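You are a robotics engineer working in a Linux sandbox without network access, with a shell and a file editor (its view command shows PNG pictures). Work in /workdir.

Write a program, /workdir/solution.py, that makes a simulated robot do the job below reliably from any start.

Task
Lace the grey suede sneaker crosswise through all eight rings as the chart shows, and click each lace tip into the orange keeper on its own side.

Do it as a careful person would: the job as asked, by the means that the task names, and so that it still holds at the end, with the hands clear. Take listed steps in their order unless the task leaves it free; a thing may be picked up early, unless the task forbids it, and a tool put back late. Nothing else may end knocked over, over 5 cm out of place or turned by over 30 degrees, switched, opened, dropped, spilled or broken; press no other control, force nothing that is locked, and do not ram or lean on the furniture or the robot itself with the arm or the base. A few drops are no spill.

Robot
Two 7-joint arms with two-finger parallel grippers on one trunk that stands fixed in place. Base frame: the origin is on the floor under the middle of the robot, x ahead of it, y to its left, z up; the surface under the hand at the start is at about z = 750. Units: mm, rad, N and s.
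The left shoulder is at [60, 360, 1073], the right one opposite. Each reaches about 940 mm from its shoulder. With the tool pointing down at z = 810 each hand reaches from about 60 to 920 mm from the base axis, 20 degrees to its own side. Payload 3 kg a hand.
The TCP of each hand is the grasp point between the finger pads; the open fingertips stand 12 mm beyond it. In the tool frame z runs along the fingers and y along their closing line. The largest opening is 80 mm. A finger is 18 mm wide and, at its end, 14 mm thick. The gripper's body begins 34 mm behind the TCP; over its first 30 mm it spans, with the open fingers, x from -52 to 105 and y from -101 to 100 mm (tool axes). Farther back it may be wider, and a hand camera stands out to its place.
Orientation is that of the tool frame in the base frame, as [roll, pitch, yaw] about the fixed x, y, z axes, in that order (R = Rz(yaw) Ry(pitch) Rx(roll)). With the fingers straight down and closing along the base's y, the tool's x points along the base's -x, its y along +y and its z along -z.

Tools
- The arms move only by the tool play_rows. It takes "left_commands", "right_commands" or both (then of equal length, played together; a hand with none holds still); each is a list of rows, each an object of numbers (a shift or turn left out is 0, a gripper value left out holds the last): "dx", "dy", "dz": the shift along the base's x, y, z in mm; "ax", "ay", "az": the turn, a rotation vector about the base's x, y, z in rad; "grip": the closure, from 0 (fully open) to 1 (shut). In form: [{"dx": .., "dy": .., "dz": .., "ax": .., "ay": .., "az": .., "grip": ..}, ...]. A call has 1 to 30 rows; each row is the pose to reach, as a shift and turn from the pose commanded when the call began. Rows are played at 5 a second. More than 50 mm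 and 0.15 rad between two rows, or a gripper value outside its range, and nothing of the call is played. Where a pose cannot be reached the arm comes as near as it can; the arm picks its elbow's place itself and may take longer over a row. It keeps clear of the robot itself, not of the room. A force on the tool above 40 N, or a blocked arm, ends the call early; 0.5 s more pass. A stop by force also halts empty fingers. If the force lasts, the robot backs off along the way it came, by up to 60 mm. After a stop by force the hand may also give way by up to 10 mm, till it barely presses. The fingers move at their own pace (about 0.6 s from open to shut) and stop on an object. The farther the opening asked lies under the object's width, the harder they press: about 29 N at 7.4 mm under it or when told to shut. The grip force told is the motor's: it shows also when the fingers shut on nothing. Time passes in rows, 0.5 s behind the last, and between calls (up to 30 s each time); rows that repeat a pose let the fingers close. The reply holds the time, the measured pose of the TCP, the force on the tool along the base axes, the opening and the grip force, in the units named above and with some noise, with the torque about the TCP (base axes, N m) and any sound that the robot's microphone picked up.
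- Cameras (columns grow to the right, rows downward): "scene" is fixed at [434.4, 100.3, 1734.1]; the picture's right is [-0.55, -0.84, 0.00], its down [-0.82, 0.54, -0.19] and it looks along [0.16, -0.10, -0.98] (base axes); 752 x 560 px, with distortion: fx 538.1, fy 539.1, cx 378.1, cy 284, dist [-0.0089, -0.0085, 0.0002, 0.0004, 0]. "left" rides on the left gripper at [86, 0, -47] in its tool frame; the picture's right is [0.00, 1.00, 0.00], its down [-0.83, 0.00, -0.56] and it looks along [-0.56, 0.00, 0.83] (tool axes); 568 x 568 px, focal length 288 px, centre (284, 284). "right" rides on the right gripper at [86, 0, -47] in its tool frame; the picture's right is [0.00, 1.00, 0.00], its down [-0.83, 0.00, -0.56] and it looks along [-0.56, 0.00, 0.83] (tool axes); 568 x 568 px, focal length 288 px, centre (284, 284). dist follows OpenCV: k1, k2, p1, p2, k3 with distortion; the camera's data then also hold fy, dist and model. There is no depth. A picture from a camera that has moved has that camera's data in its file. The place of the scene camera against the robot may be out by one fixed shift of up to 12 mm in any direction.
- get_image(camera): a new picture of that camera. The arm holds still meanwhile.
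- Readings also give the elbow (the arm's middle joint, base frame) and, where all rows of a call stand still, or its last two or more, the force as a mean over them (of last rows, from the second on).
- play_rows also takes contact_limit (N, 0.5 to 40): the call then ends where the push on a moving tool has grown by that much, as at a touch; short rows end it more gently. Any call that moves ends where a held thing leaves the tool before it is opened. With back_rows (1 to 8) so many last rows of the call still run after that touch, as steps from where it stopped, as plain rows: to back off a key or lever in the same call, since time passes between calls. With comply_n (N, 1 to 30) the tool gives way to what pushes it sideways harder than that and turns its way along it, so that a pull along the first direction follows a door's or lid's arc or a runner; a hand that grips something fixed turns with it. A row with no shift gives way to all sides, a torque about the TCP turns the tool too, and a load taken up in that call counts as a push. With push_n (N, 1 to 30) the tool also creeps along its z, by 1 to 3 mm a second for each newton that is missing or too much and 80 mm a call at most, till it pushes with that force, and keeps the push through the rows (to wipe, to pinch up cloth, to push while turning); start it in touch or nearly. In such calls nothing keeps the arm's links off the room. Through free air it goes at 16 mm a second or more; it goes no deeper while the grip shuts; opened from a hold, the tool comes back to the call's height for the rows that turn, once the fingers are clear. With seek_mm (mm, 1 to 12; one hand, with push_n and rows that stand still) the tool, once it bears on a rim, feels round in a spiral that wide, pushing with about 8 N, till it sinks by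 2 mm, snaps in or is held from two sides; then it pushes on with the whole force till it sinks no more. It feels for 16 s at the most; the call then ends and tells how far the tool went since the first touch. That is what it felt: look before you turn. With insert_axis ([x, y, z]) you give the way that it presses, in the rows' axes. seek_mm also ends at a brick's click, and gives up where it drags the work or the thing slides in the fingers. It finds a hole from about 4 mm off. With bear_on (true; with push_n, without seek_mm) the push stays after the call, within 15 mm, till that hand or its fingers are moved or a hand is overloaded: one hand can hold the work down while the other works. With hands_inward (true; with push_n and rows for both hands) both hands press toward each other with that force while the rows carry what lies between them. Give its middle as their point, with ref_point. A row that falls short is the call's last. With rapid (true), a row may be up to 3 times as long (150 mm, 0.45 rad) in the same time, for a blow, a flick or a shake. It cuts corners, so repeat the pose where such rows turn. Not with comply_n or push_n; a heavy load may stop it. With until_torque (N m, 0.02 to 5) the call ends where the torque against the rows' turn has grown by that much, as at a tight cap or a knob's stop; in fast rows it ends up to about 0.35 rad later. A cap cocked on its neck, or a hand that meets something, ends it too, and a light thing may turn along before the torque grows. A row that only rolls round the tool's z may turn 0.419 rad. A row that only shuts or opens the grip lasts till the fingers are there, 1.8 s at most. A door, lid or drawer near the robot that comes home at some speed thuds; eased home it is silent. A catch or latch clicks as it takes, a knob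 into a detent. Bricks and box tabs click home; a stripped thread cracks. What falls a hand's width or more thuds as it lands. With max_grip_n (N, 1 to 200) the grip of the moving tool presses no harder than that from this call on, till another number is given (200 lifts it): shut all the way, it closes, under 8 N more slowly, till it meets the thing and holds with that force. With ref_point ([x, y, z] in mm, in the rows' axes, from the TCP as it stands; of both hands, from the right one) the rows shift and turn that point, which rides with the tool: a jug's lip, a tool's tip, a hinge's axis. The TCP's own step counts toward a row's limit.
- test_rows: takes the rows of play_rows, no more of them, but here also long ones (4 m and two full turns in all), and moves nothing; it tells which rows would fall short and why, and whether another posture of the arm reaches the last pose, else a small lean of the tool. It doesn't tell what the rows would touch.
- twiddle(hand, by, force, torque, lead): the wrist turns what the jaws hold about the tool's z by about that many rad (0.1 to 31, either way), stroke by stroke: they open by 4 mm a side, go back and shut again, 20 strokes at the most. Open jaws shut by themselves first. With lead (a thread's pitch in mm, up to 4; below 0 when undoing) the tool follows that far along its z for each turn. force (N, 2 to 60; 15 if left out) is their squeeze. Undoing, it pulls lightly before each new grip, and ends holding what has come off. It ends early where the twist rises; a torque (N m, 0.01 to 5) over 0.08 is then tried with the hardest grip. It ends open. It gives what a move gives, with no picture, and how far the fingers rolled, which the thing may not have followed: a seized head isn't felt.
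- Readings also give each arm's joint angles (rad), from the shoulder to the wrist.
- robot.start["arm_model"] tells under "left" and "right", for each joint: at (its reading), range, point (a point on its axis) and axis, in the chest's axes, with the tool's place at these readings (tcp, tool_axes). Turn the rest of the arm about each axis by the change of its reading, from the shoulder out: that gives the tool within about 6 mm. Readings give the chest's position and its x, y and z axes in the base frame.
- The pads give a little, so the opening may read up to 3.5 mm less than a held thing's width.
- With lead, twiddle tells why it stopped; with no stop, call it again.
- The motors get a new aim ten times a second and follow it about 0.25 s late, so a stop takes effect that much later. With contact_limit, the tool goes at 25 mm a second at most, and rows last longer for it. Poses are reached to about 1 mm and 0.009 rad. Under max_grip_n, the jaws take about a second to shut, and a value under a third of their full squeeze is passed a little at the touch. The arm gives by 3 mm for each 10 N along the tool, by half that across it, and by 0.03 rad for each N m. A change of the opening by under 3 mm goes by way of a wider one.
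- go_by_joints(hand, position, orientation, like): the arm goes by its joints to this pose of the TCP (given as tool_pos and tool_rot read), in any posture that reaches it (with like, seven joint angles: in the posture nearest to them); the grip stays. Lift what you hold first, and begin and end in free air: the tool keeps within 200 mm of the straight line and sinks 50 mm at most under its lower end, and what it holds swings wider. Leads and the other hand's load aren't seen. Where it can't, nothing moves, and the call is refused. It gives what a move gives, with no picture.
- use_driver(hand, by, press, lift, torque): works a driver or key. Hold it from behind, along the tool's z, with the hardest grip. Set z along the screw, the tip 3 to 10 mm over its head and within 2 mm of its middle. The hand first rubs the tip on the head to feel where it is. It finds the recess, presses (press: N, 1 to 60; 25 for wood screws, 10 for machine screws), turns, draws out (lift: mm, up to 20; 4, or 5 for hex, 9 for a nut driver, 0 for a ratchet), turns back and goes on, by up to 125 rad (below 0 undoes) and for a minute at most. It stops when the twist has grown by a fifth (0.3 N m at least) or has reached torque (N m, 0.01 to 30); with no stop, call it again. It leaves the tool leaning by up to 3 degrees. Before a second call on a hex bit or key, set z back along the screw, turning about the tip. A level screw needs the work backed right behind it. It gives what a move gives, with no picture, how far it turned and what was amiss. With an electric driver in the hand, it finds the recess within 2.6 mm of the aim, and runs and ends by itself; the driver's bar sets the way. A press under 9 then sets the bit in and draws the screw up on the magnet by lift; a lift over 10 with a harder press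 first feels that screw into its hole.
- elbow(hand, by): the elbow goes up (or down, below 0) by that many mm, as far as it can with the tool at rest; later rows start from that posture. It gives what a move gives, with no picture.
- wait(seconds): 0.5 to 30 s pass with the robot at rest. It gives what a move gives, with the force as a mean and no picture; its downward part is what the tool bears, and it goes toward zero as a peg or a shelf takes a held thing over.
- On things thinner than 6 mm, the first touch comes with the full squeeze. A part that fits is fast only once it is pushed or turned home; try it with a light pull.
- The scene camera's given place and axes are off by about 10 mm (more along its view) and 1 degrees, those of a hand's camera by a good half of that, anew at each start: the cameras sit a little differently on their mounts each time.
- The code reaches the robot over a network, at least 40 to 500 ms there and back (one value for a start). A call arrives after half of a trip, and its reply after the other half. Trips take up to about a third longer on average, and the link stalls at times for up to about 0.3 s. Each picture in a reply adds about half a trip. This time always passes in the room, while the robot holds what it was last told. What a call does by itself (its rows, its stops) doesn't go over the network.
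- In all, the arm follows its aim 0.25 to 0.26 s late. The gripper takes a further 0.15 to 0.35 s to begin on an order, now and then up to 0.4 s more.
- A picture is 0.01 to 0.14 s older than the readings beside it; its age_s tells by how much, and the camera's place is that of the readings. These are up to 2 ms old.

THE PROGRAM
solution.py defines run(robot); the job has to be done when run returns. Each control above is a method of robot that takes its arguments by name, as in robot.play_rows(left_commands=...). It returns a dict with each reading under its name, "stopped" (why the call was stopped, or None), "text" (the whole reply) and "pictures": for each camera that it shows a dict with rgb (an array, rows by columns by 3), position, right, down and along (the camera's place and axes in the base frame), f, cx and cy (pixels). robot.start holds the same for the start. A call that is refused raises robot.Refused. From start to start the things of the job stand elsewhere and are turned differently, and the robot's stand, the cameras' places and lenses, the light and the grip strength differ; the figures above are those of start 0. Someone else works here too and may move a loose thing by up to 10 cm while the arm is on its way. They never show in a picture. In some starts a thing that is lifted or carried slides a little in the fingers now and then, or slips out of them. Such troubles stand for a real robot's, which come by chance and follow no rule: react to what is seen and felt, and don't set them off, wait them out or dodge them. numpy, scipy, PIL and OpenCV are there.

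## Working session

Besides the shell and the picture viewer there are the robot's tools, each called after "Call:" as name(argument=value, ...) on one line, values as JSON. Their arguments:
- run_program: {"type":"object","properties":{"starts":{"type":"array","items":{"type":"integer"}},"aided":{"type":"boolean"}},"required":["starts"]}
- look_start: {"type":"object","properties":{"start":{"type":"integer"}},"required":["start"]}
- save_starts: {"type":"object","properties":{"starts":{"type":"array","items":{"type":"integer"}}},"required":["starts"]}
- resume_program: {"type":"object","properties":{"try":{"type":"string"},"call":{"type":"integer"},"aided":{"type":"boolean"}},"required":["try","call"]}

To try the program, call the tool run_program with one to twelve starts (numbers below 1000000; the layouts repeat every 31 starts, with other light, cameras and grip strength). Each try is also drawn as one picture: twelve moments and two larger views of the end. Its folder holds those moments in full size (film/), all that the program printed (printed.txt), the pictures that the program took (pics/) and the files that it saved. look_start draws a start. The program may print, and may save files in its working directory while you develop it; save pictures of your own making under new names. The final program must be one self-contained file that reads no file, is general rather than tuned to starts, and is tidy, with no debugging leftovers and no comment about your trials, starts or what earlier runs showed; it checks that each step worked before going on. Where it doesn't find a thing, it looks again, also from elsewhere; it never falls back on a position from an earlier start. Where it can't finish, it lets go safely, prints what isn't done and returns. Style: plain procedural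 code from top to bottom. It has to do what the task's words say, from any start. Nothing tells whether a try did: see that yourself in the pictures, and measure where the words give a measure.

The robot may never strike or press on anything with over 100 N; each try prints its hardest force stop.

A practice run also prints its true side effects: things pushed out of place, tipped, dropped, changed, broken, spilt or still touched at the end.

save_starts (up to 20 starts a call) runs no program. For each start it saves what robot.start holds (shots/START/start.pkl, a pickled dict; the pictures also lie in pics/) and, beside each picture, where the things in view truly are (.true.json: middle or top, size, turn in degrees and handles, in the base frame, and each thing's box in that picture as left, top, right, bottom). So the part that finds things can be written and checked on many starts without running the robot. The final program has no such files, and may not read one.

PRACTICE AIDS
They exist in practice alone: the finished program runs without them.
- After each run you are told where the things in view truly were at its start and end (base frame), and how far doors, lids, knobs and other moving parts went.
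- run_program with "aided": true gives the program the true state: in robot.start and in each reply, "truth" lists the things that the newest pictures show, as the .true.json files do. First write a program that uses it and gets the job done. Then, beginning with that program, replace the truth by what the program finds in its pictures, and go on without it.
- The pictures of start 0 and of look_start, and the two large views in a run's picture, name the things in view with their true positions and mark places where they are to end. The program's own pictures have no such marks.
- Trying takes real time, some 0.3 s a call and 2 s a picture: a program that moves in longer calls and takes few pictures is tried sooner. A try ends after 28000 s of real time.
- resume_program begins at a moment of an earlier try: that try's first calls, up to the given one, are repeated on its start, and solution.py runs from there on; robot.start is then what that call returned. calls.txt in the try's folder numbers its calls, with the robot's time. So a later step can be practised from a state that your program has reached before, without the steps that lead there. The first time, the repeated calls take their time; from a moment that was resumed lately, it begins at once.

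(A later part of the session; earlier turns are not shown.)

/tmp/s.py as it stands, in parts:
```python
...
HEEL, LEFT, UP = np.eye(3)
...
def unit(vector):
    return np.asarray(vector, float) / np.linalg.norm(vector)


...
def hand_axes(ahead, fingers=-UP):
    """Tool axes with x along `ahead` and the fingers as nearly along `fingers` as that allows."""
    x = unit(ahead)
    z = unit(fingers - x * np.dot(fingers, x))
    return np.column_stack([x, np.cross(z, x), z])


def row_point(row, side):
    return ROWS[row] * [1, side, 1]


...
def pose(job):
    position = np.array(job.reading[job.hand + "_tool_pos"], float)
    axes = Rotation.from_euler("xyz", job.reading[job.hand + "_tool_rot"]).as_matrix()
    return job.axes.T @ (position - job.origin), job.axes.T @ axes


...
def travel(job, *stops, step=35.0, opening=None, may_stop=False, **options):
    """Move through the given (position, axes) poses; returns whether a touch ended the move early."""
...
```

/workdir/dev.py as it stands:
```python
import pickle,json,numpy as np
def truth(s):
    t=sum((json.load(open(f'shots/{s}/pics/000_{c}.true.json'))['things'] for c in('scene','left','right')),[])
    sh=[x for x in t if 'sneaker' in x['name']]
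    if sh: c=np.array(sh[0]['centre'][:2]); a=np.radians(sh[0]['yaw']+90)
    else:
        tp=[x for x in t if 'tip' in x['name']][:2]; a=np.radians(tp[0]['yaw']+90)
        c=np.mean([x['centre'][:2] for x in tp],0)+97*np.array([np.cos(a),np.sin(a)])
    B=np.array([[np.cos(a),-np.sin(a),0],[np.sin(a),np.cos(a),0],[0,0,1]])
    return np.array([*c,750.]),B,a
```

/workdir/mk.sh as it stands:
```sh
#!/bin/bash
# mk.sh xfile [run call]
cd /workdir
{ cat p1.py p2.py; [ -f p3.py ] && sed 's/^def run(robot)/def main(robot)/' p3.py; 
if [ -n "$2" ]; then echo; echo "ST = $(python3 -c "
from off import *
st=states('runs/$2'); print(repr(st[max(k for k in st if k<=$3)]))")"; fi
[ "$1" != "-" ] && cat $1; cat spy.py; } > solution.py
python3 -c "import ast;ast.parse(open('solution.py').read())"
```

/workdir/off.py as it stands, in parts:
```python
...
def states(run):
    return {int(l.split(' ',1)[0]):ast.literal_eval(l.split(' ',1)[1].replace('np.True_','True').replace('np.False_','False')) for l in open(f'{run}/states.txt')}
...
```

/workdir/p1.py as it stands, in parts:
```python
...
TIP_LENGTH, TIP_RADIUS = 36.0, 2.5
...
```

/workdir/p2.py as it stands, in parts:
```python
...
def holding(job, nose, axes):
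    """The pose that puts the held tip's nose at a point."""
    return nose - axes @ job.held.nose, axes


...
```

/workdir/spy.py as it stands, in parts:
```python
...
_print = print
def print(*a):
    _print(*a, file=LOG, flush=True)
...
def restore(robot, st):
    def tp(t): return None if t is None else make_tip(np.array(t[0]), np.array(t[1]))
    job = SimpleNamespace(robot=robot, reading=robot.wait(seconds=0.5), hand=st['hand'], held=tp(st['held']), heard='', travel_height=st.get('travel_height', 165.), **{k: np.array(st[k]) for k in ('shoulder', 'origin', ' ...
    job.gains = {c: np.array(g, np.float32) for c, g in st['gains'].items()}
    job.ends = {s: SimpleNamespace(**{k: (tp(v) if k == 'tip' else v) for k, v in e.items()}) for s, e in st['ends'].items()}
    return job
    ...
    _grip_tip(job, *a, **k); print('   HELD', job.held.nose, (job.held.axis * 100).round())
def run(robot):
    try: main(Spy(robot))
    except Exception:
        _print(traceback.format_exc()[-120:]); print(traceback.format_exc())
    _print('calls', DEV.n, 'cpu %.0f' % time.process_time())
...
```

```bash
cd /workdir; cat brief.py; cat mp.py; cat rz.py; cat /tmp/ed.py; cat x_drop.py
```

```text
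import sys,re
run=sys.argv[1]; lo=int(sys.argv[2]) if len(sys.argv)>2 else 0; hi=int(sys.argv[3]) if len(sys.argv)>3 else 9999; full=len(sys.argv)>4
n=0; truth=''
for l in open(f'runs/{run}/log.txt'):
    l=re.sub(r'\s+',' ',l.strip()).replace('[ ','[').replace(' ]',']')
    m=re.match(r'(\d+) (\S+) (.*)',l)
    if m: n=int(m[1])
    if not lo<=n<=hi or l.startswith(('settled','File','~','^','Traceback','draw ')): continue
    if m and m[2]=='PIC':
        truth=l[l.find('['):].replace('.0','').replace(', ',' ')
        if full: print(n,'PIC',truth)
        continue
    if m:
        f=re.search(r'F \[(.*?)\]',l); F=max(abs(float(x)) for x in f[1].split())
        if not(full and 'settle<' not in l or F>2.2 or 'stopped' in l or 'heard' in l): continue
        l=re.sub(r'<lace_step|<find_tip|<grip_tip|<draw_slack| q7? \S+','',l); l=re.sub(r'stopped in row (\d+) \(\w+ hand\): (.{22}).*',r'STOP\1 \2',l)
        print(l[:150])
    elif not full and l.startswith(('HELD',)): pass
    else: print(n,re.sub(r' mid \[.*?\]','',l)[:110], truth if l.startswith('TIP') and '-t' in sys.argv else '')
import sys
from off import *
# mp.py cols scale crop run:n ...
cols=int(sys.argv[1]); sc=float(sys.argv[2]); crop=sys.argv[3]; ims=[]
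for a in sys.argv[4:]:
    r,s,n=a.split(':'); run=f'runs/{r}_start{s}'
    ns=[int(l.split()[0]) for l in open(f'{run}/log.txt') if ' PIC ' in l[:10]]; n=min(ns,key=lambda k:abs(k-int(n)))
    im=cv2.imread(pic_file(run,n))
    if crop!='-': c=list(map(int,crop.split(','))); im=im[c[1]:c[3],c[0]:c[2]]
    im=(255*(im/255.)**0.7).astype(np.uint8)
    im=cv2.resize(im,None,fx=sc,fy=sc,interpolation=cv2.INTER_CUBIC if sc>1 else cv2.INTER_AREA); cv2.putText(im,f'{s}:{n}',(4,18),0,.6,(0,255,255),2); ims.append(im)
h=max(i.shape[0] for i in ims); w=max(i.shape[1] for i in ims)
out=np.zeros((h*-(-len(ims)//cols),w*cols,3),np.uint8)
for k,i in enumerate(ims): out[k//cols*h:k//cols*h+i.shape[0],k%cols*w:k%cols*w+i.shape[1]]=i
cv2.imwrite('/tmp/m.png',out)
import sys
from off import *
# rz.py cols x,y,z halfwidth_mm run:start:n ... : crop round a point of the shoe
cols=int(sys.argv[1]); P=np.array(list(map(float,sys.argv[2].split(',')))); H=float(sys.argv[3]); ims=[]
for a in sys.argv[4:]:
    r,s,n=a.split(':'); run=f'runs/{r}_start{s}'
    ns=[int(l.split()[0]) for l in open(f'{run}/log.txt') if ' PIC ' in l[:10]]; n=min(ns,key=lambda k:abs(k-int(n)))
    v=view_at(run,n); c=project(v,P); k=H*pixels_per_mm(v,P); S=380
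    M=np.array([[2*k/S,0,c[0]-k],[0,2*k/S,c[1]-k]])
    im=cv2.warpAffine(np.ascontiguousarray(v.rgb[:,:,::-1]),M,(S,S),flags=cv2.WARP_INVERSE_MAP|cv2.INTER_CUBIC)
    im=(255*(im/255.)**0.7).astype(np.uint8); cv2.putText(im,f'{s}:{n}',(4,18),0,.6,(0,255,255),2); ims.append(im)
while len(ims)%cols: ims.append(ims[0]*0)
cv2.imwrite('/tmp/m.png',np.vstack([np.hstack(ims[i:i+cols]) for i in range(0,len(ims),cols)]))
def sub(f, a, b):
    s=open(f).read(); assert s.count(a)==1, (f, s.count(a), a[:60]); open(f,'w').write(s.replace(a,b))
def fn(f, name, new):
    import re
    s=open(f).read(); m=re.search(r'^def %s\(.*?(?=^\n\n(?:def |# ---|[A-Z_]+ =)|\Z)'%name, s, re.S|re.M); assert m, name
    open(f,'w').write(s[:m.start()]+(new.strip('\n')+'\n' if new else '')+s[m.end()+(0 if new else 2):])

_play = play
DROPS = SimpleNamespace(rng=None, n=0)
def play(job, rows, **options):
    if DROPS.rng is None:
        DROPS.rng = np.random.default_rng(int(job.gains['left'][0] * 1e6))
    if job.held is not None and len(rows) > 3 and DROPS.n < 4:
        k = int(DROPS.rng.integers(1, len(rows)))
        r = rows[k - 1]
        p = pose(job)[0] + job.axes.T @ np.array([r.get('dx', 0), r.get('dy', 0), r.get('dz', 0)])
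        near = abs(p[1]) < 90
        if DROPS.rng.random() < len(rows) / (450 if near else 2500):
            stopped = _play(job, rows[:k], **options)
            if stopped:
                return stopped
            _play(job, [{'grip': 0.86}] * 3)
            _play(job, [{'grip': 1.0}] * 3)
            DROPS.n += 1
            print('The DROP', pose(job)[0].round(), inspect.stack()[2].function)
            return None
    return _play(job, rows, **options)
```

```bash
cd /workdir; python3 /tmp/j.py 029 030 031 032 033 035 036; python3 brief.py 036_start173 0 9999 | grep -n "draw_out\|DRAWN\|Trying" | head -40
```

```text
031:36 229 A4 -17.8 42.4 99.9 | 26. 95. -15. | d45 -> 4 323
031:39 425 B2 -69.1 -40.1 89.6 | 51. -85. 11. | d49 -> 2 464
031:41 61 A1 -98.6 -43.9 81.5 | 25. -95. 18. | d59 -> 1 389
031:51 362 B2 -74.1 -45.8 87.3 | 16. -99. -3. | d48 -> 2 465
032:69 167 A3 -43.2 -41.7 96.6 | 48. -87. 6. | d49 d65 d59 d69 -> 3 394
032:71 63 A1 -97.6 -42.9 81.2 | 31. -93. 20. | d52 -> 1 390
032:71 125 A2 -72.6 43.4 89.5 | 25. 96. 13. | d47 -> 2 464
032:71 499 B4 -16.7 -45.2 99.5 | 24. -94. -24. | d50 -> 4 318
032:75 197 A3 -50. -43.9 96.1 | 5. -100. 0. | d75 -> 3 395
032:87 375 A4 -15.5 43.1 100.5 | 47. 87. -13. | d51 -> 4 326
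032:89 233 A4 -16.5 45.8 98.7 | 35. 91. -22. | d55 -> 4 324
032:91 117 A2 -75. 45.6 88.5 | 11. 99. 5. | d52 d59 d61 -> 2 466
032:91 240 A4 -16.5 44.8 100. | 30. 94. -15. | d50 d61 d59 d60 -> 4 324
033:105 353 B2 -72.7 -42.7 87.3 | 28. -96. -1. | d57 d66 -> 2 464
033:109 116 A2 -67.4 37.2 91.5 | 67. 69. 26. | d48 -> 2 465
033:109 445 B1 -95.9 43.8 79.4 | 41. 91. 5. | d53 -> 1 535
033:110 177 A3 -45.7 -40.5 96.7 | 38. -92. 5. | d60 d59 d61 d59 -> 3 394
033:112 60 A1 -98.2 -43.3 80.7 | 28. -94. 19. | d60 d61 d59 -> 1 389
033:114 401 B3 -48.1 44.5 93.5 | 17. 98. -15. | d56 -> 3 393
033:115 62 A1 -100.6 -46.3 77.8 | 15. -99. -0. | d46 d56 -> 1 391
033:121 183 A3 -50.5 -46.7 93.3 | 10. -99. -12. | d52 d60 -> 3 395
035:158 652 A3 -41.9 -40.3 97.6 | 56. -82. 11. | d53 d59 -> 3 395
035:159 116 A2 -72.2 43.9 89.2 | 25. 96. 10. | d52 d69 d57 -> 2 466
035:162 323 B1 -99.7 45.2 77.4 | 21. 98. -4. | d57 d62 -> 1 538
035:165 63 A1 -95.7 -37.8 80.6 | 52. -82. 24. | d49 -> 1 390
035:166 230 A2 -72.9 44.5 87.2 | 24. 97. -2. |  -> 1 515
035:166 411 A4 -14.2 43.3 102.5 | 43. 90. -4. | d48 -> 4 289
035:166 636 B2 -73.3 -43.9 87.1 | 25. -97. -3. | d47 d53 -> 2 420
035:166 808 B3 -48.5 45.4 93.3 | 16. 97. -17. | d48 d60 -> 3 379
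036:155 174 A3 -47.6 -45.3 94.9 | 21. -97. -7. | d58 d56 d55 d56 -> 3 394
036:157 162 A2 -73. 42.6 90.4 | 25. 96. 15. | d61 d60 -> 2 445
036:160 64 A1 -97.6 -44.1 79.6 | 31. -94. 12. | d58 d58 d57 -> 1 389
036:167 286 A4 -17.5 45.7 99.8 | 36. 92. -17. |  -> 3 379
036:173 120 A2 -71.7 45. 89.4 | 28. 95. 11. | d50 d66 d60 d57 d60 l92 l97 -> 1 515
036:173 300 A3 -50.2 -46.6 95.3 | 3. -100. -2. | d48 -> done: keeper.
{'B2': [55, 4], 'B3': [54, 2], 'B4': [53, 2], 'A1': [60, 6], 'A2': [64, 6], 'A3': [60, 7], 'A4': [58, 5], 'B1': [55, 2]}
8:90 DRAWN 1 len 392 
12:121 t208 draw_out p [-73.3 50. 98.8] az 77 F [0.2 0.7 -1.4] w 3.8 g 38.9 STOP3 the force on the tool 
13:122 t209 draw_out p [-69.3 58.3 99.4] az 77 F [-1.8 0.2 -4.4] w 3.7 g 38.9
14:123 t211 draw_out p [-64.9 66.3 100.4] az 77 F [0.2 2.2 -3.3] w 3.7 g 39.0 STOP5 the force on the tool 
15:124 t213 draw_out p [-74.9 56.5 101.1] az 77 F [1.3 0.9 -4.9] w 3.7 g 38.6
16:125 t214 draw_out p [-74.6 59.6 101.9] az 77 F [1.2 2.9 -3.2] w 3.7 g 38.7 STOP3 the force on the tool 
17:126 t216 draw_out p [-72.7 56.2 97.9] az 77 F [-3.4 0.7 -1.2] w 3.7 g 39.0
18:127 t217 draw_out p [-72.6 56.6 97.9] az 77 F [-2.1 1.6 -1.2] w 3.7 g 38.4 STOP2 the force on the tool 
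19:128 t218 draw_out p [-72.5 56.5 98.] az 77 F [-4.9 1.2 -1.8] w 3.7 g 39.8
20:129 t219 draw_out p [-70. 60. 99.2] az 77 F [-3.5 2. -1.] w 3.7 g 38.8 STOP4 the force on the tool 
21:130 t222 lay_down<draw_out p [-73.2 92. 94.9] az 82 F [0.1 -0.2 0.4] w 3.7 g 39.3 STOP7 the force on the tool 
22:132 t225 lay_down<draw_out p [-74.6 96.6 102.2] az 85 F [0.7 -0.1 -0.3] w 3.7 g 39.4 STOP4 the force on the tool 
27:148 Trying again: something is in the way of the fingers. 
39:201 DRAWN 1 len 515 
50:267 DRAWN 2 len 226 
55:301 t536 draw_out p [-47.6 -47.9 107.5] az -78 F [0.1 -1. -1.] w 4.6 g 21.9 STOP3 the force on the tool 
56:302 t538 draw_out p [-43.9 -53.5 108.5] az -78 F [-4.3 -0.5 -3.9] w 4.7 g 21.7
64:339 Trying again: the lace is caught. 
76:379 Trying again: the lace is caught. 
88:422 Trying again: the lace is caught. 
100:465 Trying again: the lace is caught. 
112:508 Trying again: the lace is caught. 
123:549 Trying again: the lace is caught. 
134:594 Trying again: the lace is caught. 
145:631 Trying again: the lace is caught. 
156:671 Trying again: the lace is caught. 
168:712 Trying again: the lace is caught. 
180:756 Trying again: the lace is caught. 
```

```bash
cd /workdir; cat x8.py; echo ------; cat x7.py; echo -----; cat off.py; grep -n "comply" x*.py e*.py lib*.py dev.py old/* | head; python3 brief.py 036_start173 108 134 f
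```

```text
def main(robot):
    job = restore(robot, ST)
    lace_shoe(job)
    withdraw(job)
    report(job)
------


def main(robot):
    job = restore(robot, ST)
    end = job.ends[1]; side = -end.side; ring = row_point(end.rings + 1, side)
    job.held = make_tip(np.array([1.3, 0, 6.5]), np.array([1, 0, -.03]))
    def show(tag):
        r = robot.get_image(camera=job.hand); p, R = pose(job)
        for t in r['truth']:
            if 'tip' in t['name'] and t['centre'][2] > 800:
                c = job.axes.T @ (np.array(t['centre']) - job.origin)
                _print(tag, 'true', c, 'turn', round(t.get('turn', 0) - np.degrees(np.arctan2(job.axes[1, 0], job.axes[0, 0]))), t.get('tilt'), 'model', p + R @ job.held.middle, (R @ job.held.axis * 100).round(), 'F', job.axes.T @ robot.wait(seconds=1)[job.hand + '_force'])
    show('grip')
    way = unit(side * LEFT + 0.22 * HEEL + 0.08 * UP)
    axes = hand_axes(way, 0.25 * HEEL - UP) @ hand_axes(job.held.axis, UP).T
    centre = ring + 0.8 * HEEL + 0.5 * UP
    for out in (20, 27, 33, 37, 42):
        travel(job, holding(job, centre + out * way, axes), step=3); show(out)
-----
"""offline helpers: load the program and the pictures of a run"""
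import json,glob,ast,sys,cv2,numpy as np
exec(open('/workdir/p1.py').read()+open('/workdir/p2.py').read())
np.set_printoptions(precision=1,suppress=True,linewidth=200)
import functools
@functools.cache
def states(run):
    return {int(l.split(' ',1)[0]):ast.literal_eval(l.split(' ',1)[1].replace('np.True_','True').replace('np.False_','False')) for l in open(f'{run}/states.txt')}
def job_at(run,n):
    st=states(run); st=st[max(k for k in st if k<=n)]
    tp=lambda t: None if t is None else make_tip(np.array(t[0]),np.array(t[1]))
    job=SimpleNamespace(hand=st['hand'],held=tp(st['held']),travel_height=165.,**{k:np.array(st[k]) for k in('shoulder','origin','axes','mount')})
    job.ends={s:SimpleNamespace(**{k:(tp(v) if k=='tip' else v) for k,v in e.items()}) for s,e in st['ends'].items()}
    job.gains=gains(run)
    return job
import functools
@functools.cache
def gains(run):
    return {c:white_balance({'rgb':cv2.imread(f'{run}/pics/000_{c}.png')[:,:,::-1]}) if WB else np.ones(3,np.float32) for c in ('scene','left','right')} if glob.glob(run+'/pics/000_scene.png') else gains('runs/022_'+run.split('_')[1])
WB=True
def pic_file(run,n):
    ns=[int(l.split()[0]) for l in open(f'{run}/log.txt') if ' PIC ' in l[:10]]
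    fs=sorted((f for f in glob.glob(f'{run}/pics/*.png') if not f.split('/')[-1].startswith('000')),key=lambda f:int(f.split('/')[-1].split('_')[0]))
    return fs[ns.index(n)]
def view_at(run,n):
    job=job_at(run,n-1); f=pic_file(run,n); p=json.load(open(f[:-3]+'json')); p['rgb']=cv2.imread(f)[:,:,::-1]
    v=remounted(as_view(job,{'pictures':{job.hand:p}},job.hand),job.mount); v.rgb=p['rgb']; return v
108 t189 tips_near p [-55.9 -6. 137.6] az 73 F [-0. -0.4 -0.9] w 8.6 g 0.0
109 PIC [([-78 29 88] 96) ([-141 -133 3] 90)]
110 t190 tips_near p [-111.1 10.5 136.7] az 73 F [-0.3 -0. -1.2] w 8.6 g 0.1
111 PIC [([-78 29 88] 96) ([-141 -133 3] 90)]
111 TIP 1 rings 1 nose [-71.7 45. 89.4] axis [28. 95. 11.] len 35.8 
112 t193 free_spot<draw_out p [-74. 135.4 224.8] az 90 F [0.1 -0.6 -0.2] w 8.6 g 0.0
113 PIC [([-78 29 88] 96) ([-141 -133 3] 90)]
114 t195 pinch p [-83.7 41.9 119.] az 90 F [-0.4 -0.4 0.6] w 18.6 g 0.1
116 t200 lower_fingers<pinch p [-77.8 43.7 95.7] az 90 F [-0.9 0.3 -0.2] w 18.6 g 0.0
117 t201 lower_fingers<pinch p [-76.5 43.2 94.6] az 90 F [0.2 0.3 0.5] w 18.6 g 0.1
118 t204 close_softly<pinch p [-76.5 43.3 94.6] az 90 F [0.4 -0.6 0.6] w 5.0 g 9.3
119 t205 squeeze<pinch p [-76.5 43.3 94.6] az 90 F [-0.1 0. 0.1] w 3.8 g 39.0
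119 HELD [1.8 0. 6.2] [100. 0. -4.] 
120 t207 draw_out p [-73.5 46.6 97.9] az 77 F [-1.2 -0.1 -1.3] w 3.8 g 39.2
121 t208 draw_out p [-73.3 50. 98.8] az 77 F [0.2 0.7 -1.4] w 3.8 g 38.9 STOP3 the force on the tool 
122 t209 draw_out p [-69.3 58.3 99.4] az 77 F [-1.8 0.2 -4.4] w 3.7 g 38.9
123 t211 draw_out p [-64.9 66.3 100.4] az 77 F [0.2 2.2 -3.3] w 3.7 g 39.0 STOP5 the force on the tool 
124 t213 draw_out p [-74.9 56.5 101.1] az 77 F [1.3 0.9 -4.9] w 3.7 g 38.6
125 t214 draw_out p [-74.6 59.6 101.9] az 77 F [1.2 2.9 -3.2] w 3.7 g 38.7 STOP3 the force on the tool 
126 t216 draw_out p [-72.7 56.2 97.9] az 77 F [-3.4 0.7 -1.2] w 3.7 g 39.0
127 t217 draw_out p [-72.6 56.6 97.9] az 77 F [-2.1 1.6 -1.2] w 3.7 g 38.4 STOP2 the force on the tool 
128 t218 draw_out p [-72.5 56.5 98.] az 77 F [-4.9 1.2 -1.8] w 3.7 g 39.8
129 t219 draw_out p [-70. 60. 99.2] az 77 F [-3.5 2. -1.] w 3.7 g 38.8 STOP4 the force on the tool 
130 t222 lay_down<draw_out p [-73.2 92. 94.9] az 82 F [0.1 -0.2 0.4] w 3.7 g 39.3 STOP7 the force on the tool 
131 t223 lay_down<draw_out p [-74. 84.1 105.5] az 82 F [0.2 -0.9 -0.5] w 3.7 g 39.0
132 t225 lay_down<draw_out p [-74.6 96.6 102.2] az 85 F [0.7 -0.1 -0.3] w 3.7 g 39.4 STOP4 the force on the tool 
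133 t227 lay_down<draw_out p [-74.5 89.2 113.2] az 85 F [0.3 -0.4 0.6] w 3.7 g 38.9
134 t232 lay_down<draw_out p [-76.2 143.1 21.1] az 90 F [0.9 -0.8 0.3] w 3.7 g 39.0
```

```bash
cd /workdir; cat > x9.py <<'EOF'


def main(robot):
    job = restore(robot, ST)
    end = [e for e in job.ends.values() if e.entered][0]; side = -end.side; ring = row_point(end.rings + 1, side)
    def show(tag):
        r = robot.get_image(camera=job.hand); p, R = pose(job)
        for t in r['truth']:
            if 'tip' in t['name'] and t['centre'][2] > 800:
                c = job.axes.T @ (np.array(t['centre']) - job.origin)
                _print(tag, 'true', c, 'turn', round(t.get('turn', 0) - np.degrees(np.arctan2(job.axes[1, 0], job.axes[0, 0]))), t.get('tilt'), 'model', p + R @ job.held.middle, (R @ job.held.axis * 100).round(), 'F', job.axes.T @ robot.wait(seconds=1)[job.hand + '_force'])
    show('grip')
    way = unit(side * LEFT + 0.22 * HEEL + 0.08 * UP)
    axes = hand_axes(way, 0.25 * HEEL - UP) @ hand_axes(job.held.axis, UP).T
    centre = ring + 0.8 * HEEL + 0.5 * UP
    for out in (21, 25, 29, 33, 37, 42, 48, 56, 64):
        travel(job, holding(job, centre + out * way, axes), step=2, comply_n=1); show(out)
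        _print('   ', job.reading['stopped'], job.reading['text'][-200:].split('\n')[-1])
EOF
./mk.sh x9.py 036_start173 119; sed -n 115,124p runs/036_start173/calls.txt | cut -c1-150
```

```text
115 196.4 s play_rows
116 199.9 s play_rows
117 200.9 s play_rows
118 203.6 s play_rows
119 205.1 s play_rows
120 206.6 s play_rows
121 207.9 s play_rows
122 209.4 s play_rows
123 211.1 s play_rows
124 212.9 s play_rows
```

Call:
resume_program(try="036_start173", call=119, aided=true)

```text
start 173: the program ran to its end; ended at 239 s after 30 calls; force stops 0; side effects: lace tip left is still touched; picture: runs/037_start173/film.png
truly, at the start (base frame, mm): white shoelace middle [773.0, 146.0, 757.0]; brass lace tip middle [684.0, 205.0, 753.0], turned -117.0 degrees; white shoelace middle [663.0, -73.0, 757.0]; brass lace tip middle [562.0, -36.0, 753.0], turned -117.0 degrees; grey suede sneaker middle [710.0, 41.0, 812.0], turned -117.0 degrees; lacing chart middle [969.0, -139.0, 892.0], turned -143.0 degrees
truly, at the end (base frame, mm): white shoelace middle [649.0, 44.0, 794.0]; brass lace tip middle [720.0, 114.0, 846.0], turned 140.0 degrees; white shoelace middle [663.0, -73.0, 757.0]; brass lace tip middle [562.0, -36.0, 753.0], turned -117.0 degrees; grey suede sneaker middle [710.0, 41.0, 812.0], turned -117.0 degrees; brown card box lid flap middle [990.0, 360.0, 751.0], turned to 0.0 degrees (shut 90.0, open 0.0); lacing chart middle [969.0, -139.0, 892.0], turned -143.0 degrees
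truly, parts that move: brown card box lid flap turns from 90 (shut) to 0 (open) degrees: 0 at the start, 0 to 0 on the way, 0 at the end; brown card box right lid wing turns from 90 (shut) to 0 (open) degrees: 0 at the start, 0 to 0 on the way, 0 at the end; brown card box lid turns from 90 (shut) to 0 (open) degrees: 0 at the start, 0 to 0 on the way, 0 at the end; brown card box left lid wing turns from 90 (shut) to 0 (open) degrees: 0 at the start, 0 to 0 on the way, 0 at the end
grip true [-75.6  26.1  90. ] turn 27 87 model [-75.   26.9  88.2] [ -1. 100.   3.] F [-0.1 -0.7  0.3]
21 true [-76.   31.4  93. ] turn 27 89 model [-75.5  31.6  90.9] [21. 97.  8.] F [-0.4 -0.6 -0.2]
    None chest axes: [[1.0, 0.0, 0.0], [0.0, 1.0, 0.0], [0.0, 0.0, 1.0]]
25 true [-76.   33.7  93. ] turn 27 89 model [-75.2  34.2  91.1] [22. 97.  8.] F [-0.   0.4 -0.4]
    None chest axes: [[1.0, 0.0, 0.0], [0.0, 1.0, 0.0], [0.0, 0.0, 1.0]]
29 true [-75.1  38.6  93. ] turn 27 89 model [-74.5  38.5  91.5] [22. 97.  8.] F [-1.   0.4  0.9]
    None chest axes: [[1.0, 0.0, 0.0], [0.0, 1.0, 0.0], [0.0, 0.0, 1.0]]
33 true [-74.3  41.3  93. ] turn 27 89 model [-73.   41.9  91.5] [21. 98.  7.] F [-1.3 -1.4 -2.8]
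    None chest axes: [[1.0, 0.0, 0.0], [0.0, 1.0, 0.0], [0.0, 0.0, 1.0]]
37 true [-74.3  45.8  93. ] turn 27 89 model [-73.4  46.7  91.6] [21. 98.  7.] F [-0.   0.2  0.5]
    None chest axes: [[1.0, 0.0, 0.0], [0.0, 1.0, 0.0], [0.0, 0.0, 1.0]]
42 true [-71.2  50.7  94. ] turn 27 89 model [-70.8  50.9  92.2] [22. 97.  7.] F [ 0.5 -0.5 -0.2]
    None chest axes: [[1.0, 0.0, 0.0], [0.0, 1.0, 0.0], [0.0, 0.0, 1.0]]
48 true [-71.2  57.4  95. ] turn 27 90 model [-70.3  57.4  93.3] [22. 97.  8.] F [-0.3  0.2 -0.3]
    None chest axes: [[1.0, 0.0, 0.0], [0.0, 1.0, 0.0], [0.0, 0.0, 1.0]]
56 true [-69.   64.1  96. ] turn 27 89 model [-67.7  64.9  94.6] [21. 97.  8.] F [0.2 0.1 0. ]
    None chest axes: [[1.0, 0.0, -0.0001], [0.0, 1.0, 0.0], [0.0001, 0.0, 1.0]]
64 true [-67.2  71.7  96. ] turn 27 90 model [-66.7  72.6  94.3] [21. 97.  8.] F [-1.1 -0.8 -0.4]
    None chest axes: [[1.0, 0.0, 0.0], [0.0, 1.0, 0.0], [0.0, 0.0, 1.0]]
calls 30 cpu 1
```

```bash
cd /workdir; cp old/final_034.py solution.py; cat runs/037_start173/log.txt | grep -v PIC | cut -c1-170 | head -40; for r in 036_start155:174 036_start160:64 033_start112:60 033_start110:177 032_start69:167 032_start91:240 032_start91:117 035_start159:116; do R=${r%:*}; n=${r#*:}; echo == $r; python3 brief.py $R $((n-1)) $((n+9)) f | cut -c1-110; done
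```

```text
3 t208 show p [-76.6  43.1  94.8] az 90 F [-0.1 -0.7  0.3] w 3.6 g 38.9 q 0.4,0.6,-0.0,-1.7  
4 t210  p [-73.7  47.4  98.3] az 77 F [-0.4  0.5 -0.7] w 3.7 g 38.6 q 0.3,0.6,0.0,-1.9  
6 t212 show p [-73.7  47.2  98.2] az 77 F [-0.4 -0.6 -0.2] w 3.7 g 38.6 q 0.3,0.6,0.0,-1.9  
7 t213  p [-73.3  50.   98.5] az 77 F [-1.1  0.7  0.5] w 3.7 g 39.2 q 0.3,0.6,0.1,-1.9  
9 t215 show p [-73.2  49.9  98.5] az 77 F [-0.   0.4 -0.4] w 3.7 g 39.2 q 0.3,0.6,0.1,-1.9  
10 t216  p [-72.6  54.4  98.9] az 77 F [-0.2  0.8 -1. ] w 3.7 g 38.9 q 0.3,0.6,0.1,-1.9  
12 t218 show p [-72.4  54.3  98.9] az 77 F [-1.   0.4  0.9] w 3.7 g 39.8 q 0.3,0.6,0.1,-1.9  
13 t220  p [-71.1  57.8  98.8] az 77 F [-1.5 -1.4 -1.6] w 3.7 g 39.0 q 0.3,0.7,0.1,-1.9  
15 t222 show p [-71.   58.   98.8] az 77 F [-1.3 -1.4 -2.8] w 3.7 g 39.0 q 0.3,0.7,0.1,-1.9  
16 t223  p [-71.5  62.6  98.8] az 77 F [-0.8  0.4  0.4] w 3.7 g 39.6 q 0.3,0.7,0.1,-1.9  
18 t225 show p [-71.5  61.7  98.7] az 77 F [-0.   0.2  0.5] w 3.7 g 39.0 q 0.3,0.7,0.1,-1.9  
19 t226  p [-68.7  66.8  99.4] az 77 F [0.1 0.3 0.4] w 3.6 g 39.3 q 0.3,0.7,0.1,-1.9  
21 t228 show p [-68.7  66.8  99.4] az 77 F [ 0.5 -0.5 -0.2] w 3.6 g 39.5 q 0.3,0.7,0.1,-1.9  
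22 t230  p [-68.3  73.2 100.7] az 77 F [-0.2  0.7  0.7] w 3.6 g 39.3 q 0.3,0.7,0.1,-1.9  
24 t232 show p [-68.3  73.2 100.7] az 77 F [-0.3  0.2 -0.3] w 3.6 g 38.9 q 0.3,0.7,0.1,-1.9  
25 t234  p [-65.8  80.7 101.9] az 77 F [1.3 0.6 0.7] w 3.6 g 39.3 q 0.3,0.7,0.1,-1.9  
27 t236 show p [-66.1  80.6 101.6] az 77 F [0.2 0.1 0. ] w 3.6 g 39.1 q 0.3,0.7,0.1,-1.9  
28 t237  p [-64.9  88.5 101.7] az 77 F [-0.6  0.1 -0.3] w 3.6 g 39.2 q 0.3,0.7,0.1,-2.0  
30 t239 show p [-64.8  88.4 101.7] az 77 F [-1.1 -0.8 -0.4] w 3.6 g 38.8 q 0.3,0.7,0.1,-2.0  
== 036_start155:174
173 t314 squeeze<pinch p [-51.6 -42.8 101.3] az -89 F [0.1 0.3 -0.4] w 4.2 g 40.0
173 HELD [3. -0. 7.] [100. -0. 6.] 
174 t316 draw_out p [-47.8 -46.5 108.] az -78 F [-1.2 -0.3 1.2] w 4.2 g 40.5
175 t318 draw_out p [-46.3 -58.3 109.] az -78 F [-0.2 1. 0.5] w 4.2 g 40.4 STOP7 the force on the tool 
176 t319 draw_out p [-44. -55.5 109.1] az -78 F [-3.4 -2.6 -0.9] w 4.2 g 40.1
177 t320 draw_out p [-43.9 -56. 109.5] az -78 F [-1. -1.2 -2.5] w 4.2 g 40.1 STOP2 the force on the tool 
178 t322 draw_out p [-46.9 -55.5 110.9] az -79 F [2. -1.4 -3.9] w 4.2 g 40.3
179 t323 draw_out p [-47. -55.2 111.4] az -78 F [0.6 0. -0.1] w 4.2 g 40.1 STOP2 the force on the tool 
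180 t324 draw_out p [-46.5 -55.6 105.7] az -79 F [1.2 -0.6 2.8] w 4.2 g 39.6
181 t325 draw_out p [-46.4 -56. 105.6] az -78 F [1.6 -1.2 2.5] w 4.2 g 39.6 STOP3 the force on the tool 
182 t326 draw_out p [-46.4 -54.6 107.2] az -78 F [0.6 -0.9 0.2] w 4.2 g 40.6
183 t330 draw_out p [-38.2 -88.2 111.1] az -78 F [-0. -0.2 -0.3] w 4.2 g 40.1
== 036_start160:64
63 t105 squeeze<pinch p [-102.5 -42. 85.1] az -90 F [-0. 0.1 -0.6] w 4.4 g 43.6
63 HELD [2.3 -0. 6.5] [100. -0. -5.] 
64 t107 draw_out p [-99.8 -46.7 89.3] az -77 F [0.9 0.6 0.3] w 4.4 g 43.8
65 t109 draw_out p [-98.3 -58.1 90.1] az -77 F [-0.2 0.4 -1.3] w 4.4 g 43.9 STOP7 the force on the tool 
66 t110 draw_out p [-95.7 -57.2 89.7] az -77 F [-5.4 -2.1 -1.6] w 4.4 g 43.8
67 t112 draw_out p [-95.6 -57.6 89.7] az -77 F [-2.1 -0.9 -2.3] w 4.4 g 44.2 STOP2 the force on the tool 
68 t113 draw_out p [-99.3 -55.4 92.] az -77 F [1.6 2.1 -3.6] w 4.4 g 44.2
69 t114 draw_out p [-99.3 -57. 92.2] az -77 F [-0.1 -0.2 -0.6] w 4.4 g 43.6 STOP2 the force on the tool 
70 t116 draw_out p [-97.5 -57.7 87.9] az -77 F [0.1 -0.4 -0.9] w 4.4 g 44.0
71 t120 draw_out p [-91.1 -88.1 88.4] az -77 F [0.8 0.4 -0.2] w 4.4 g 43.9
72 t127 lay_down<draw_out p [-103.2 -209.6 22.7] az -90 F [-0.2 -0.6 0.5] w 4.4 g 44.2
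73 t129 lay_down<draw_out p [-103.2 -210.8 14.1] az -90 F [-0.6 0.4 0.4] w 4.4 g 43.9
== 033_start112:60
59 t95 close_on<pinch p [-102.3 -43.1 86.1] az -90 F [0.2 0.2 -0.6] w 3.7 g 40.8
59 HELD [0.3 -0. 6.2] [99. -0. -12.] 
60 t97 draw_out p [-99.1 -48.1 89.1] az -76 F [0.5 -0.5 1.] w 3.7 g 41.1
61 t99 draw_out p [-96.2 -60.4 89.6] az -76 F [0.4 0.1 0.] w 3.7 g 40.7 STOP7 the force on the tool 
62 t100 draw_out p [-95.9 -60.5 90.3] az -76 F [-2.3 -0.4 -3.5] w 3.7 g 40.8
63 t101 draw_out p [-95.6 -60.8 90.4] az -76 F [-0.7 -0. -0.7] w 3.7 g 40.9 STOP2 the force on the tool 
64 t102 draw_out p [-98.4 -59.4 91.2] az -76 F [2.9 -1. -2.2] w 3.5 g 41.5
65 t104 draw_out p [-98.5 -59.2 91.3] az -76 F [0.3 -0.2 -0.2] w 3.5 g 41.4 STOP2 the force on the tool 
66 t105 draw_out p [-96.9 -59.5 87.8] az -76 F [0.6 -0.3 0.3] w 3.5 g 41.5
67 t108 draw_out p [-90. -90.9 89.6] az -76 F [-0.3 0. -0.2] w 3.5 g 41.0
68 t116 lay_down<draw_out p [-103. -210.7 22.1] az -90 F [-0.3 -0.5 -0.5] w 3.5 g 40.8
69 t117 lay_down<draw_out p [-103.9 -213.6 13.6] az -90 F [0.3 0.4 0.5] w 3.5 g 40.5
== 033_start110:177
176 t335 close_on<pinch p [-50.1 -41.2 103.] az -90 F [-0.1 0.3 -0.2] w 3.1 g 44.9
176 HELD [-0.8 -0. 7.2] [100. -0. 5.] 
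177 t336 draw_out p [-47.4 -44. 106.9] az -78 F [-0.8 0. -0.2] w 3.1 g 44.8
178 t339 draw_out p [-44.2 -60. 108.9] az -78 F [0.4 -1.2 -0.9] w 3.1 g 45.0 STOP9 the force on the tool 
179 t340 draw_out p [-44.2 -59.7 109.1] az -78 F [-2.4 -1.6 -4.3] w 3.1 g 45.1
180 t341 draw_out p [-44.3 -59.4 109.2] az -78 F [-1.3 -1. -1.8] w 3.1 g 44.7 STOP2 the force on the tool 
181 t342 draw_out p [-46.8 -59.4 111.3] az -79 F [0.7 -1.1 -3.3] w 3.1 g 45.1
182 t344 draw_out p [-46.6 -61.4 112.6] az -79 F [-0.1 -0.2 -1.] w 3.1 g 45.3 STOP3 the force on the tool 
183 t345 draw_out p [-45.1 -58.9 106.5] az -78 F [0.7 -1.3 1.5] w 3.1 g 45.6
184 t346 draw_out p [-45.1 -58.8 105.2] az -78 F [-0.1 0.5 -0.8] w 3.1 g 45.0 STOP3 the force on the tool 
185 t348 draw_out p [-44.2 -60. 109.8] az -78 F [-0.8 -0.5 -0.1] w 3.1 g 45.3
186 t351 draw_out p [-38.8 -90.4 111.4] az -78 F [0.5 -0.1 0.2] w 3.1 g 45.0
== 032_start69:167
166 t377 pinch p [-48.9 -41.9 102.6] az -90 F [0. 0.1 -0.1] w 3.4 g 42.4
166 HELD [0.1 -0. 7.2] [100. -0. 7.] 
167 t379 draw_out p [-47.7 -46.8 107.3] az -79 F [-0.2 -0. -0.1] w 3.4 g 42.1
168 t380 draw_out p [-47.7 -48.6 107.2] az -79 F [0.1 -0.3 0.3] w 3.4 g 42.2 STOP3 the force on the tool 
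169 t382 draw_out p [-43.9 -57.9 109.2] az -78 F [-1.4 2.5 -5.] w 3.4 g 41.8
170 t384 draw_out p [-40.9 -64.7 111.4] az -78 F [0.1 0.1 -1.] w 3.4 g 42.1 STOP5 the force on the tool 
171 t386 draw_out p [-47.3 -59.5 109.8] az -79 F [4.8 -0.7 -2.2] w 3.4 g 42.5
172 t388 draw_out p [-47.8 -59.4 110.6] az -79 F [0.9 -0.3 -1.8] w 3.4 g 41.7 STOP2 the force on the tool 
173 t389 draw_out p [-45.6 -58.6 106.7] az -79 F [1.3 0.1 1.] w 3.4 g 42.2
174 t392 draw_out p [-42.8 -68.8 107.2] az -79 F [-0.7 0.6 -0.2] w 3.7 g 41.6 STOP7 the force on the tool 
175 t394 draw_out p [-45.9 -59. 108.6] az -78 F [-0.5 -0.2 -0.5] w 3.7 g 42.2
176 t397 draw_out p [-37.9 -89. 111.6] az -79 F [-0. -0.8 -0.2] w 3.7 g 41.9
== 032_start91:240
239 t478 pinch p [-20.9 44.7 107.3] az 88 F [0.3 -0.7 0.4] w 3.6 g 31.8
239 HELD [1.3 0. 8.1] [100. 0. 8.] 
240 t480 draw_out p [-20.6 46.4 116.3] az 78 F [0.8 0.1 -0.1] w 3.6 g 31.5
241 t482 draw_out p [-21.8 50.4 115.] az 78 F [-0.2 0.6 0.4] w 3.6 g 31.9 STOP3 the force on the tool 
242 t483 draw_out p [-17.1 56.7 117.] az 79 F [-0.3 -0.5 -1.1] w 3.6 g 31.9
243 t485 draw_out p [-15.7 60.8 117.4] az 79 F [-0.7 0.9 -1.3] w 3.7 g 32.1 STOP4 the force on the tool 
244 t486 draw_out p [-21.5 57.7 117.3] az 79 F [3.9 1.2 -0.3] w 3.6 g 32.1
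245 t488 draw_out p [-21.3 59. 117.5] az 79 F [3.5 -0.5 -0.2] w 3.6 g 31.9 STOP3 the force on the tool 
246 t489 draw_out p [-21. 57.5 114.5] az 79 F [1.1 0.9 2.4] w 3.6 g 31.7
247 t491 draw_out p [-19.7 60.1 114.1] az 79 F [0.8 0.8 1.2] w 3.6 g 31.8 STOP4 the force on the tool 
248 t492 draw_out p [-20. 57.2 114.1] az 78 F [0.4 -1.1 0.7] w 3.6 g 31.5
249 t496 draw_out p [-12.9 88. 120.1] az 79 F [-0.6 -0.4 -0.5] w 3.6 g 31.8
== 032_start91:117
116 t222 pinch p [-78. 43.1 94.7] az 90 F [-0.5 0.2 0.1] w 3.9 g 31.5
116 HELD [2.5 0. 6.8] [100. 0. -2.] 
117 t223 draw_out p [-73.7 46. 98.9] az 77 F [0.5 -0.3 0.5] w 3.8 g 32.0
118 t225 draw_out p [-72. 51.5 98.7] az 77 F [0.1 1.3 -0.4] w 3.8 g 31.6 STOP4 the force on the tool 
119 t226 draw_out p [-71.4 56.9 101.1] az 77 F [-2.1 -0.2 -5.2] w 3.9 g 31.9
120 t228 draw_out p [-70. 59. 101.5] az 77 F [-1.2 1. -0.7] w 3.8 g 32.1 STOP3 the force on the tool 
121 t229 draw_out p [-74.1 56.6 102.2] az 78 F [0.8 -0. -1.] w 3.8 g 32.2
122 t231 draw_out p [-72.6 61.1 102.7] az 78 F [-1.3 0.2 -0.6] w 3.8 g 31.5 STOP3 the force on the tool 
123 t232 draw_out p [-70.9 55.4 97.3] az 78 F [-0.4 -0.6 0.8] w 3.8 g 31.2
124 t236 draw_out p [-65. 88.4 99.] az 77 F [0.2 -0.1 0.2] w 3.8 g 31.9
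125 t242 lay_down<draw_out p [-76.7 158.1 22.] az 90 F [0.5 0.3 0.4] w 3.5 g 31.8
126 t244 lay_down<draw_out p [-77.3 162.7 13.5] az 90 F [0.6 0.4 0.5] w 3.5 g 32.0
== 035_start159:116
115 t204 squeeze<pinch p [-76.1 43. 94.8] az 90 F [0.1 -0.3 -0.2] w 3.8 g 40.0
115 HELD [0.9 0. 6.3] [100. 0. -3.] 
116 t206 draw_out p [-73.7 46.2 99.] az 77 F [-1.7 -2.4 -4.3] w 3.8 g 40.6
117 t208 draw_out p [-72.4 52.1 99.2] az 77 F [-0.4 2.1 -1.6] w 3.8 g 40.1 STOP4 the force on the tool 
118 t209 draw_out p [-69.5 57.8 100.4] az 77 F [-0.8 -0.8 -6.3] w 3.9 g 40.3
119 t211 draw_out p [-67.5 68.6 101.6] az 77 F [1.8 2.1 -3.7] w 3.9 g 39.9 STOP6 the force on the tool 
120 t213 draw_out p [-74. 57. 101.2] az 77 F [0.2 2.4 -3.1] w 3.9 g 40.1
121 t214 draw_out p [-73.6 57.2 101.] az 77 F [-1.4 0.7 -2.6] w 3.9 g 40.1 STOP2 the force on the tool 
122 t215 draw_out p [-71. 58. 98.2] az 77 F [-0.4 -0.4 0.4] w 3.9 g 39.8
123 t219 draw_out p [-63.9 89.6 99.2] az 77 F [0.1 -0.5 -0.1] w 3.9 g 39.9
124 t225 lay_down<draw_out p [-77.4 160.7 21.5] az 90 F [-0.4 0.3 -0.8] w 3.9 g 39.5
125 t226 lay_down<draw_out p [-77.6 163. 13.3] az 90 F [-0.2 -0.5 -0.9] w 3.9 g 40.0
```

```bash
cd /workdir; cat > mkr.py <<'EOF'
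# mkr.py xfile run:call ... : dev build that can be resumed at any of these moments
import sys, re
from off import states
S = {}
for a in sys.argv[2:]:
    run, n = a.split(':'); n = int(n)
    st = states('runs/' + run); st = st[max(k for k in st if k <= n)]
    for e in st['ends'].values(): e.setdefault('strayed', False)
    st.setdefault('gains', {c: [1, 1, 1] for c in ('scene', 'left', 'right')})
    t = [float(l.split()[1]) for l in open(f'runs/{run}/calls.txt') if l.split()[0] == str(n)][0]
    S[t] = st
src = open('p1.py').read() + open('p2.py').read() + open('p3.py').read().replace('def run(robot)', 'def main(robot)')
src += f'\nSTS = {S!r}\ndef moment(robot): return STS[min(STS, key=lambda t: abs(t - robot.start["clock"]))]\n' + open(sys.argv[1]).read() + open('spy.py').read()
open('solution.py', 'w').write(src); print(list(S))
EOF
cat > x9.py <<'EOF'


def main(robot):
    job = restore(robot, moment(robot))
    end = [e for e in job.ends.values() if e.entered][0]; side = -end.side; ring = row_point(end.rings + 1, side)
    def show(tag):
        r = robot.get_image(camera=job.hand); p, R = pose(job)
        for t in r['truth']:
            if 'tip' in t['name'] and t['centre'][2] > 800:
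                c = job.axes.T @ (np.array(t['centre']) - job.origin)
                _print(tag, 'true-model', c - (p + R @ job.held.middle), t.get('tilt'))
    way = unit(side * LEFT + 0.22 * HEEL + 0.08 * UP)
    axes = hand_axes(way, 0.25 * HEEL - UP) @ hand_axes(job.held.axis, UP).T
    out = (end.tip.nose[1] - ring[1]) / end.tip.axis[1] + 4
    for aside, above in ((0.5, -0.7), (0.5, -2.5), (-1.5, -1.5), (2.5, -1.5), (0.5, 0.5)):
        centre = ring + aside * HEEL + above * UP
        travel(job, holding(job, centre + out * way, axes), step=3, comply_n=1)
        stopped = travel(job, holding(job, centre + (TIP_LENGTH + 28) * way, axes), step=2.5, contact_limit=2.8, comply_n=1, may_stop=True)
        p, R = pose(job); out = (p + R @ job.held.nose - centre) @ way
        _print(stopped, 'out %.0f' % out, 'off', p + R @ job.held.nose - centre - out * way, 'turn', np.degrees(Rotation.from_matrix(R @ axes.T).as_rotvec()), job.axes.T @ job.reading[job.hand + '_force'])
        if not stopped: break
        out = min(out - 3, TIP_LENGTH - 4)
    show('end')
EOF
python3 mkr.py x9.py 036_start173:119 036_start155:173 036_start160:63 033_start112:59 033_start110:176 032_start69:166 032_start91:239 032_start91:116 035_start159:115
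```

```text
[205.1, 314.2, 105.3, 95.2, 334.8, 377.2, 478.3, 221.5, 204.4]
```

Call:
resume_program(try="036_start173", call=119, aided=true)

```text
start 173: the program ran to its end; ended at 212 s after 4 calls; force stops 0; side effects: lace tip left is still touched; picture: runs/038_start173/film.png
truly, at the start (base frame, mm): white shoelace middle [773.0, 146.0, 757.0]; brass lace tip middle [684.0, 205.0, 753.0], turned -117.0 degrees; white shoelace middle [663.0, -73.0, 757.0]; brass lace tip middle [562.0, -36.0, 753.0], turned -117.0 degrees; grey suede sneaker middle [710.0, 41.0, 812.0], turned -117.0 degrees; lacing chart middle [969.0, -139.0, 892.0], turned -143.0 degrees
truly, at the end (base frame, mm): white shoelace middle [649.0, 44.0, 794.0]; brass lace tip middle [720.0, 115.0, 845.0], turned 139.0 degrees; white shoelace middle [663.0, -73.0, 757.0]; brass lace tip middle [562.0, -36.0, 753.0], turned -117.0 degrees; grey suede sneaker middle [710.0, 41.0, 812.0], turned -117.0 degrees; brown card box lid flap middle [990.0, 360.0, 751.0], turned to 0.0 degrees (shut 90.0, open 0.0); lacing chart middle [969.0, -139.0, 892.0], turned -143.0 degrees
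truly, parts that move: brown card box lid flap turns from 90 (shut) to 0 (open) degrees: 0 at the start, 0 to 0 on the way, 0 at the end
False out 64 off [-0.5  0.1  0.1] turn [ 0.  -0.1 -0.3] [0.2 0.2 0.2]
end true-model [-0.3 -0.5  1.6] 89
calls 4 cpu 0
```

Call:
resume_program(try="036_start160", call=63, aided=true)

```text
start 160: the program ran to its end; ended at 113 s after 4 calls; force stops 0; side effects: lace tip left is still touched; picture: runs/039_start160/film.png
truly, at the start (base frame, mm): white shoelace middle [766.0, 9.0, 757.0]; brass lace tip middle [699.0, 93.0, 753.0], turned -135.0 degrees; white shoelace middle [591.0, -164.0, 757.0]; brass lace tip middle [508.0, -97.0, 753.0], turned -135.0 degrees; grey suede sneaker middle [672.0, -71.0, 812.0], turned -135.0 degrees; lacing chart middle [910.0, -336.0, 892.0], turned -123.0 degrees
truly, at the end (base frame, mm): white shoelace middle [701.0, 1.0, 774.0]; brass lace tip middle [585.0, -86.0, 835.0], turned -31.0 degrees; white shoelace middle [591.0, -164.0, 757.0]; brass lace tip middle [508.0, -97.0, 753.0], turned -135.0 degrees; grey suede sneaker middle [672.0, -71.0, 812.0], turned -135.0 degrees; lacing chart middle [910.0, -336.0, 892.0], turned -123.0 degrees
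truly, parts that move: brown card box lid flap turns from 90 (shut) to 0 (open) degrees: 0 at the start, 0 to 0 on the way, 0 at the end; brown card box right lid wing turns from 90 (shut) to 0 (open) degrees: 0 at the start, 0 to 0 on the way, 0 at the end; brown card box lid turns from 90 (shut) to 0 (open) degrees: 0 at the start, 0 to 0 on the way, 0 at the end; brown card box left lid wing turns from 90 (shut) to 0 (open) degrees: 0 at the start, 0 to 0 on the way, 0 at the end
False out 64 off [0.2 0.1 0.1] turn [ 0.1 -0.2  0.1] [ 0.1 -0.3  1.3]
end true-model [-0.1 -1.1  1.2] 89
calls 4 cpu 0
```

Call:
resume_program(try="035_start159", call=115, aided=true)

```text
start 159: the program ran to its end; ended at 214 s after 6 calls; force stops 0; side effects: lace tip left is still touched; picture: runs/040_start159/film.png
truly, at the start (base frame, mm): white shoelace middle [719.0, -60.0, 757.0]; brass lace tip middle [686.0, 42.0, 753.0], turned -156.0 degrees; white shoelace middle [494.0, -160.0, 757.0]; brass lace tip middle [440.0, -68.0, 753.0], turned -156.0 degrees; grey suede sneaker middle [603.0, -101.0, 812.0], turned -156.0 degrees; lacing chart middle [884.0, -247.0, 892.0], turned -123.0 degrees
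truly, at the end (base frame, mm): white shoelace middle [558.0, -60.0, 795.0]; brass lace tip middle [658.0, -50.0, 844.0], turned 101.0 degrees; white shoelace middle [494.0, -160.0, 757.0]; brass lace tip middle [440.0, -68.0, 753.0], turned -156.0 degrees; grey suede sneaker middle [603.0, -101.0, 812.0], turned -156.0 degrees; lacing chart middle [884.0, -247.0, 892.0], turned -123.0 degrees; brown card box lid flap middle [884.0, 254.0, 751.0], turned to 0.0 degrees (shut 90.0, open 0.0)
truly, parts that move: brown card box lid flap turns from 90 (shut) to 0 (open) degrees: 0 at the start, 0 to 0 on the way, 0 at the end; brown card box lid turns from 90 (shut) to 0 (open) degrees: 0 at the start, 0 to 0 on the way, 0 at the end; brown card box left lid wing turns from 90 (shut) to 0 (open) degrees: 0 at the start, 0 to 0 on the way, 0 at the end; brown card box right lid wing turns from 90 (shut) to 0 (open) degrees: 0 at the start, 0 to 0 on the way, 0 at the end
True out 30 off [ 0.6 -0.1  0.2] turn [-0.  -0.1  0.1] [ 0.   1.1 -1.4]
False out 63 off [ 0.2 -0.1  0.1] turn [-0.  -0.1  0.1] [-0.1 -1.   0.3]
end true-model [-0.7 -1.5  2.5] 87
calls 6 cpu 1
```

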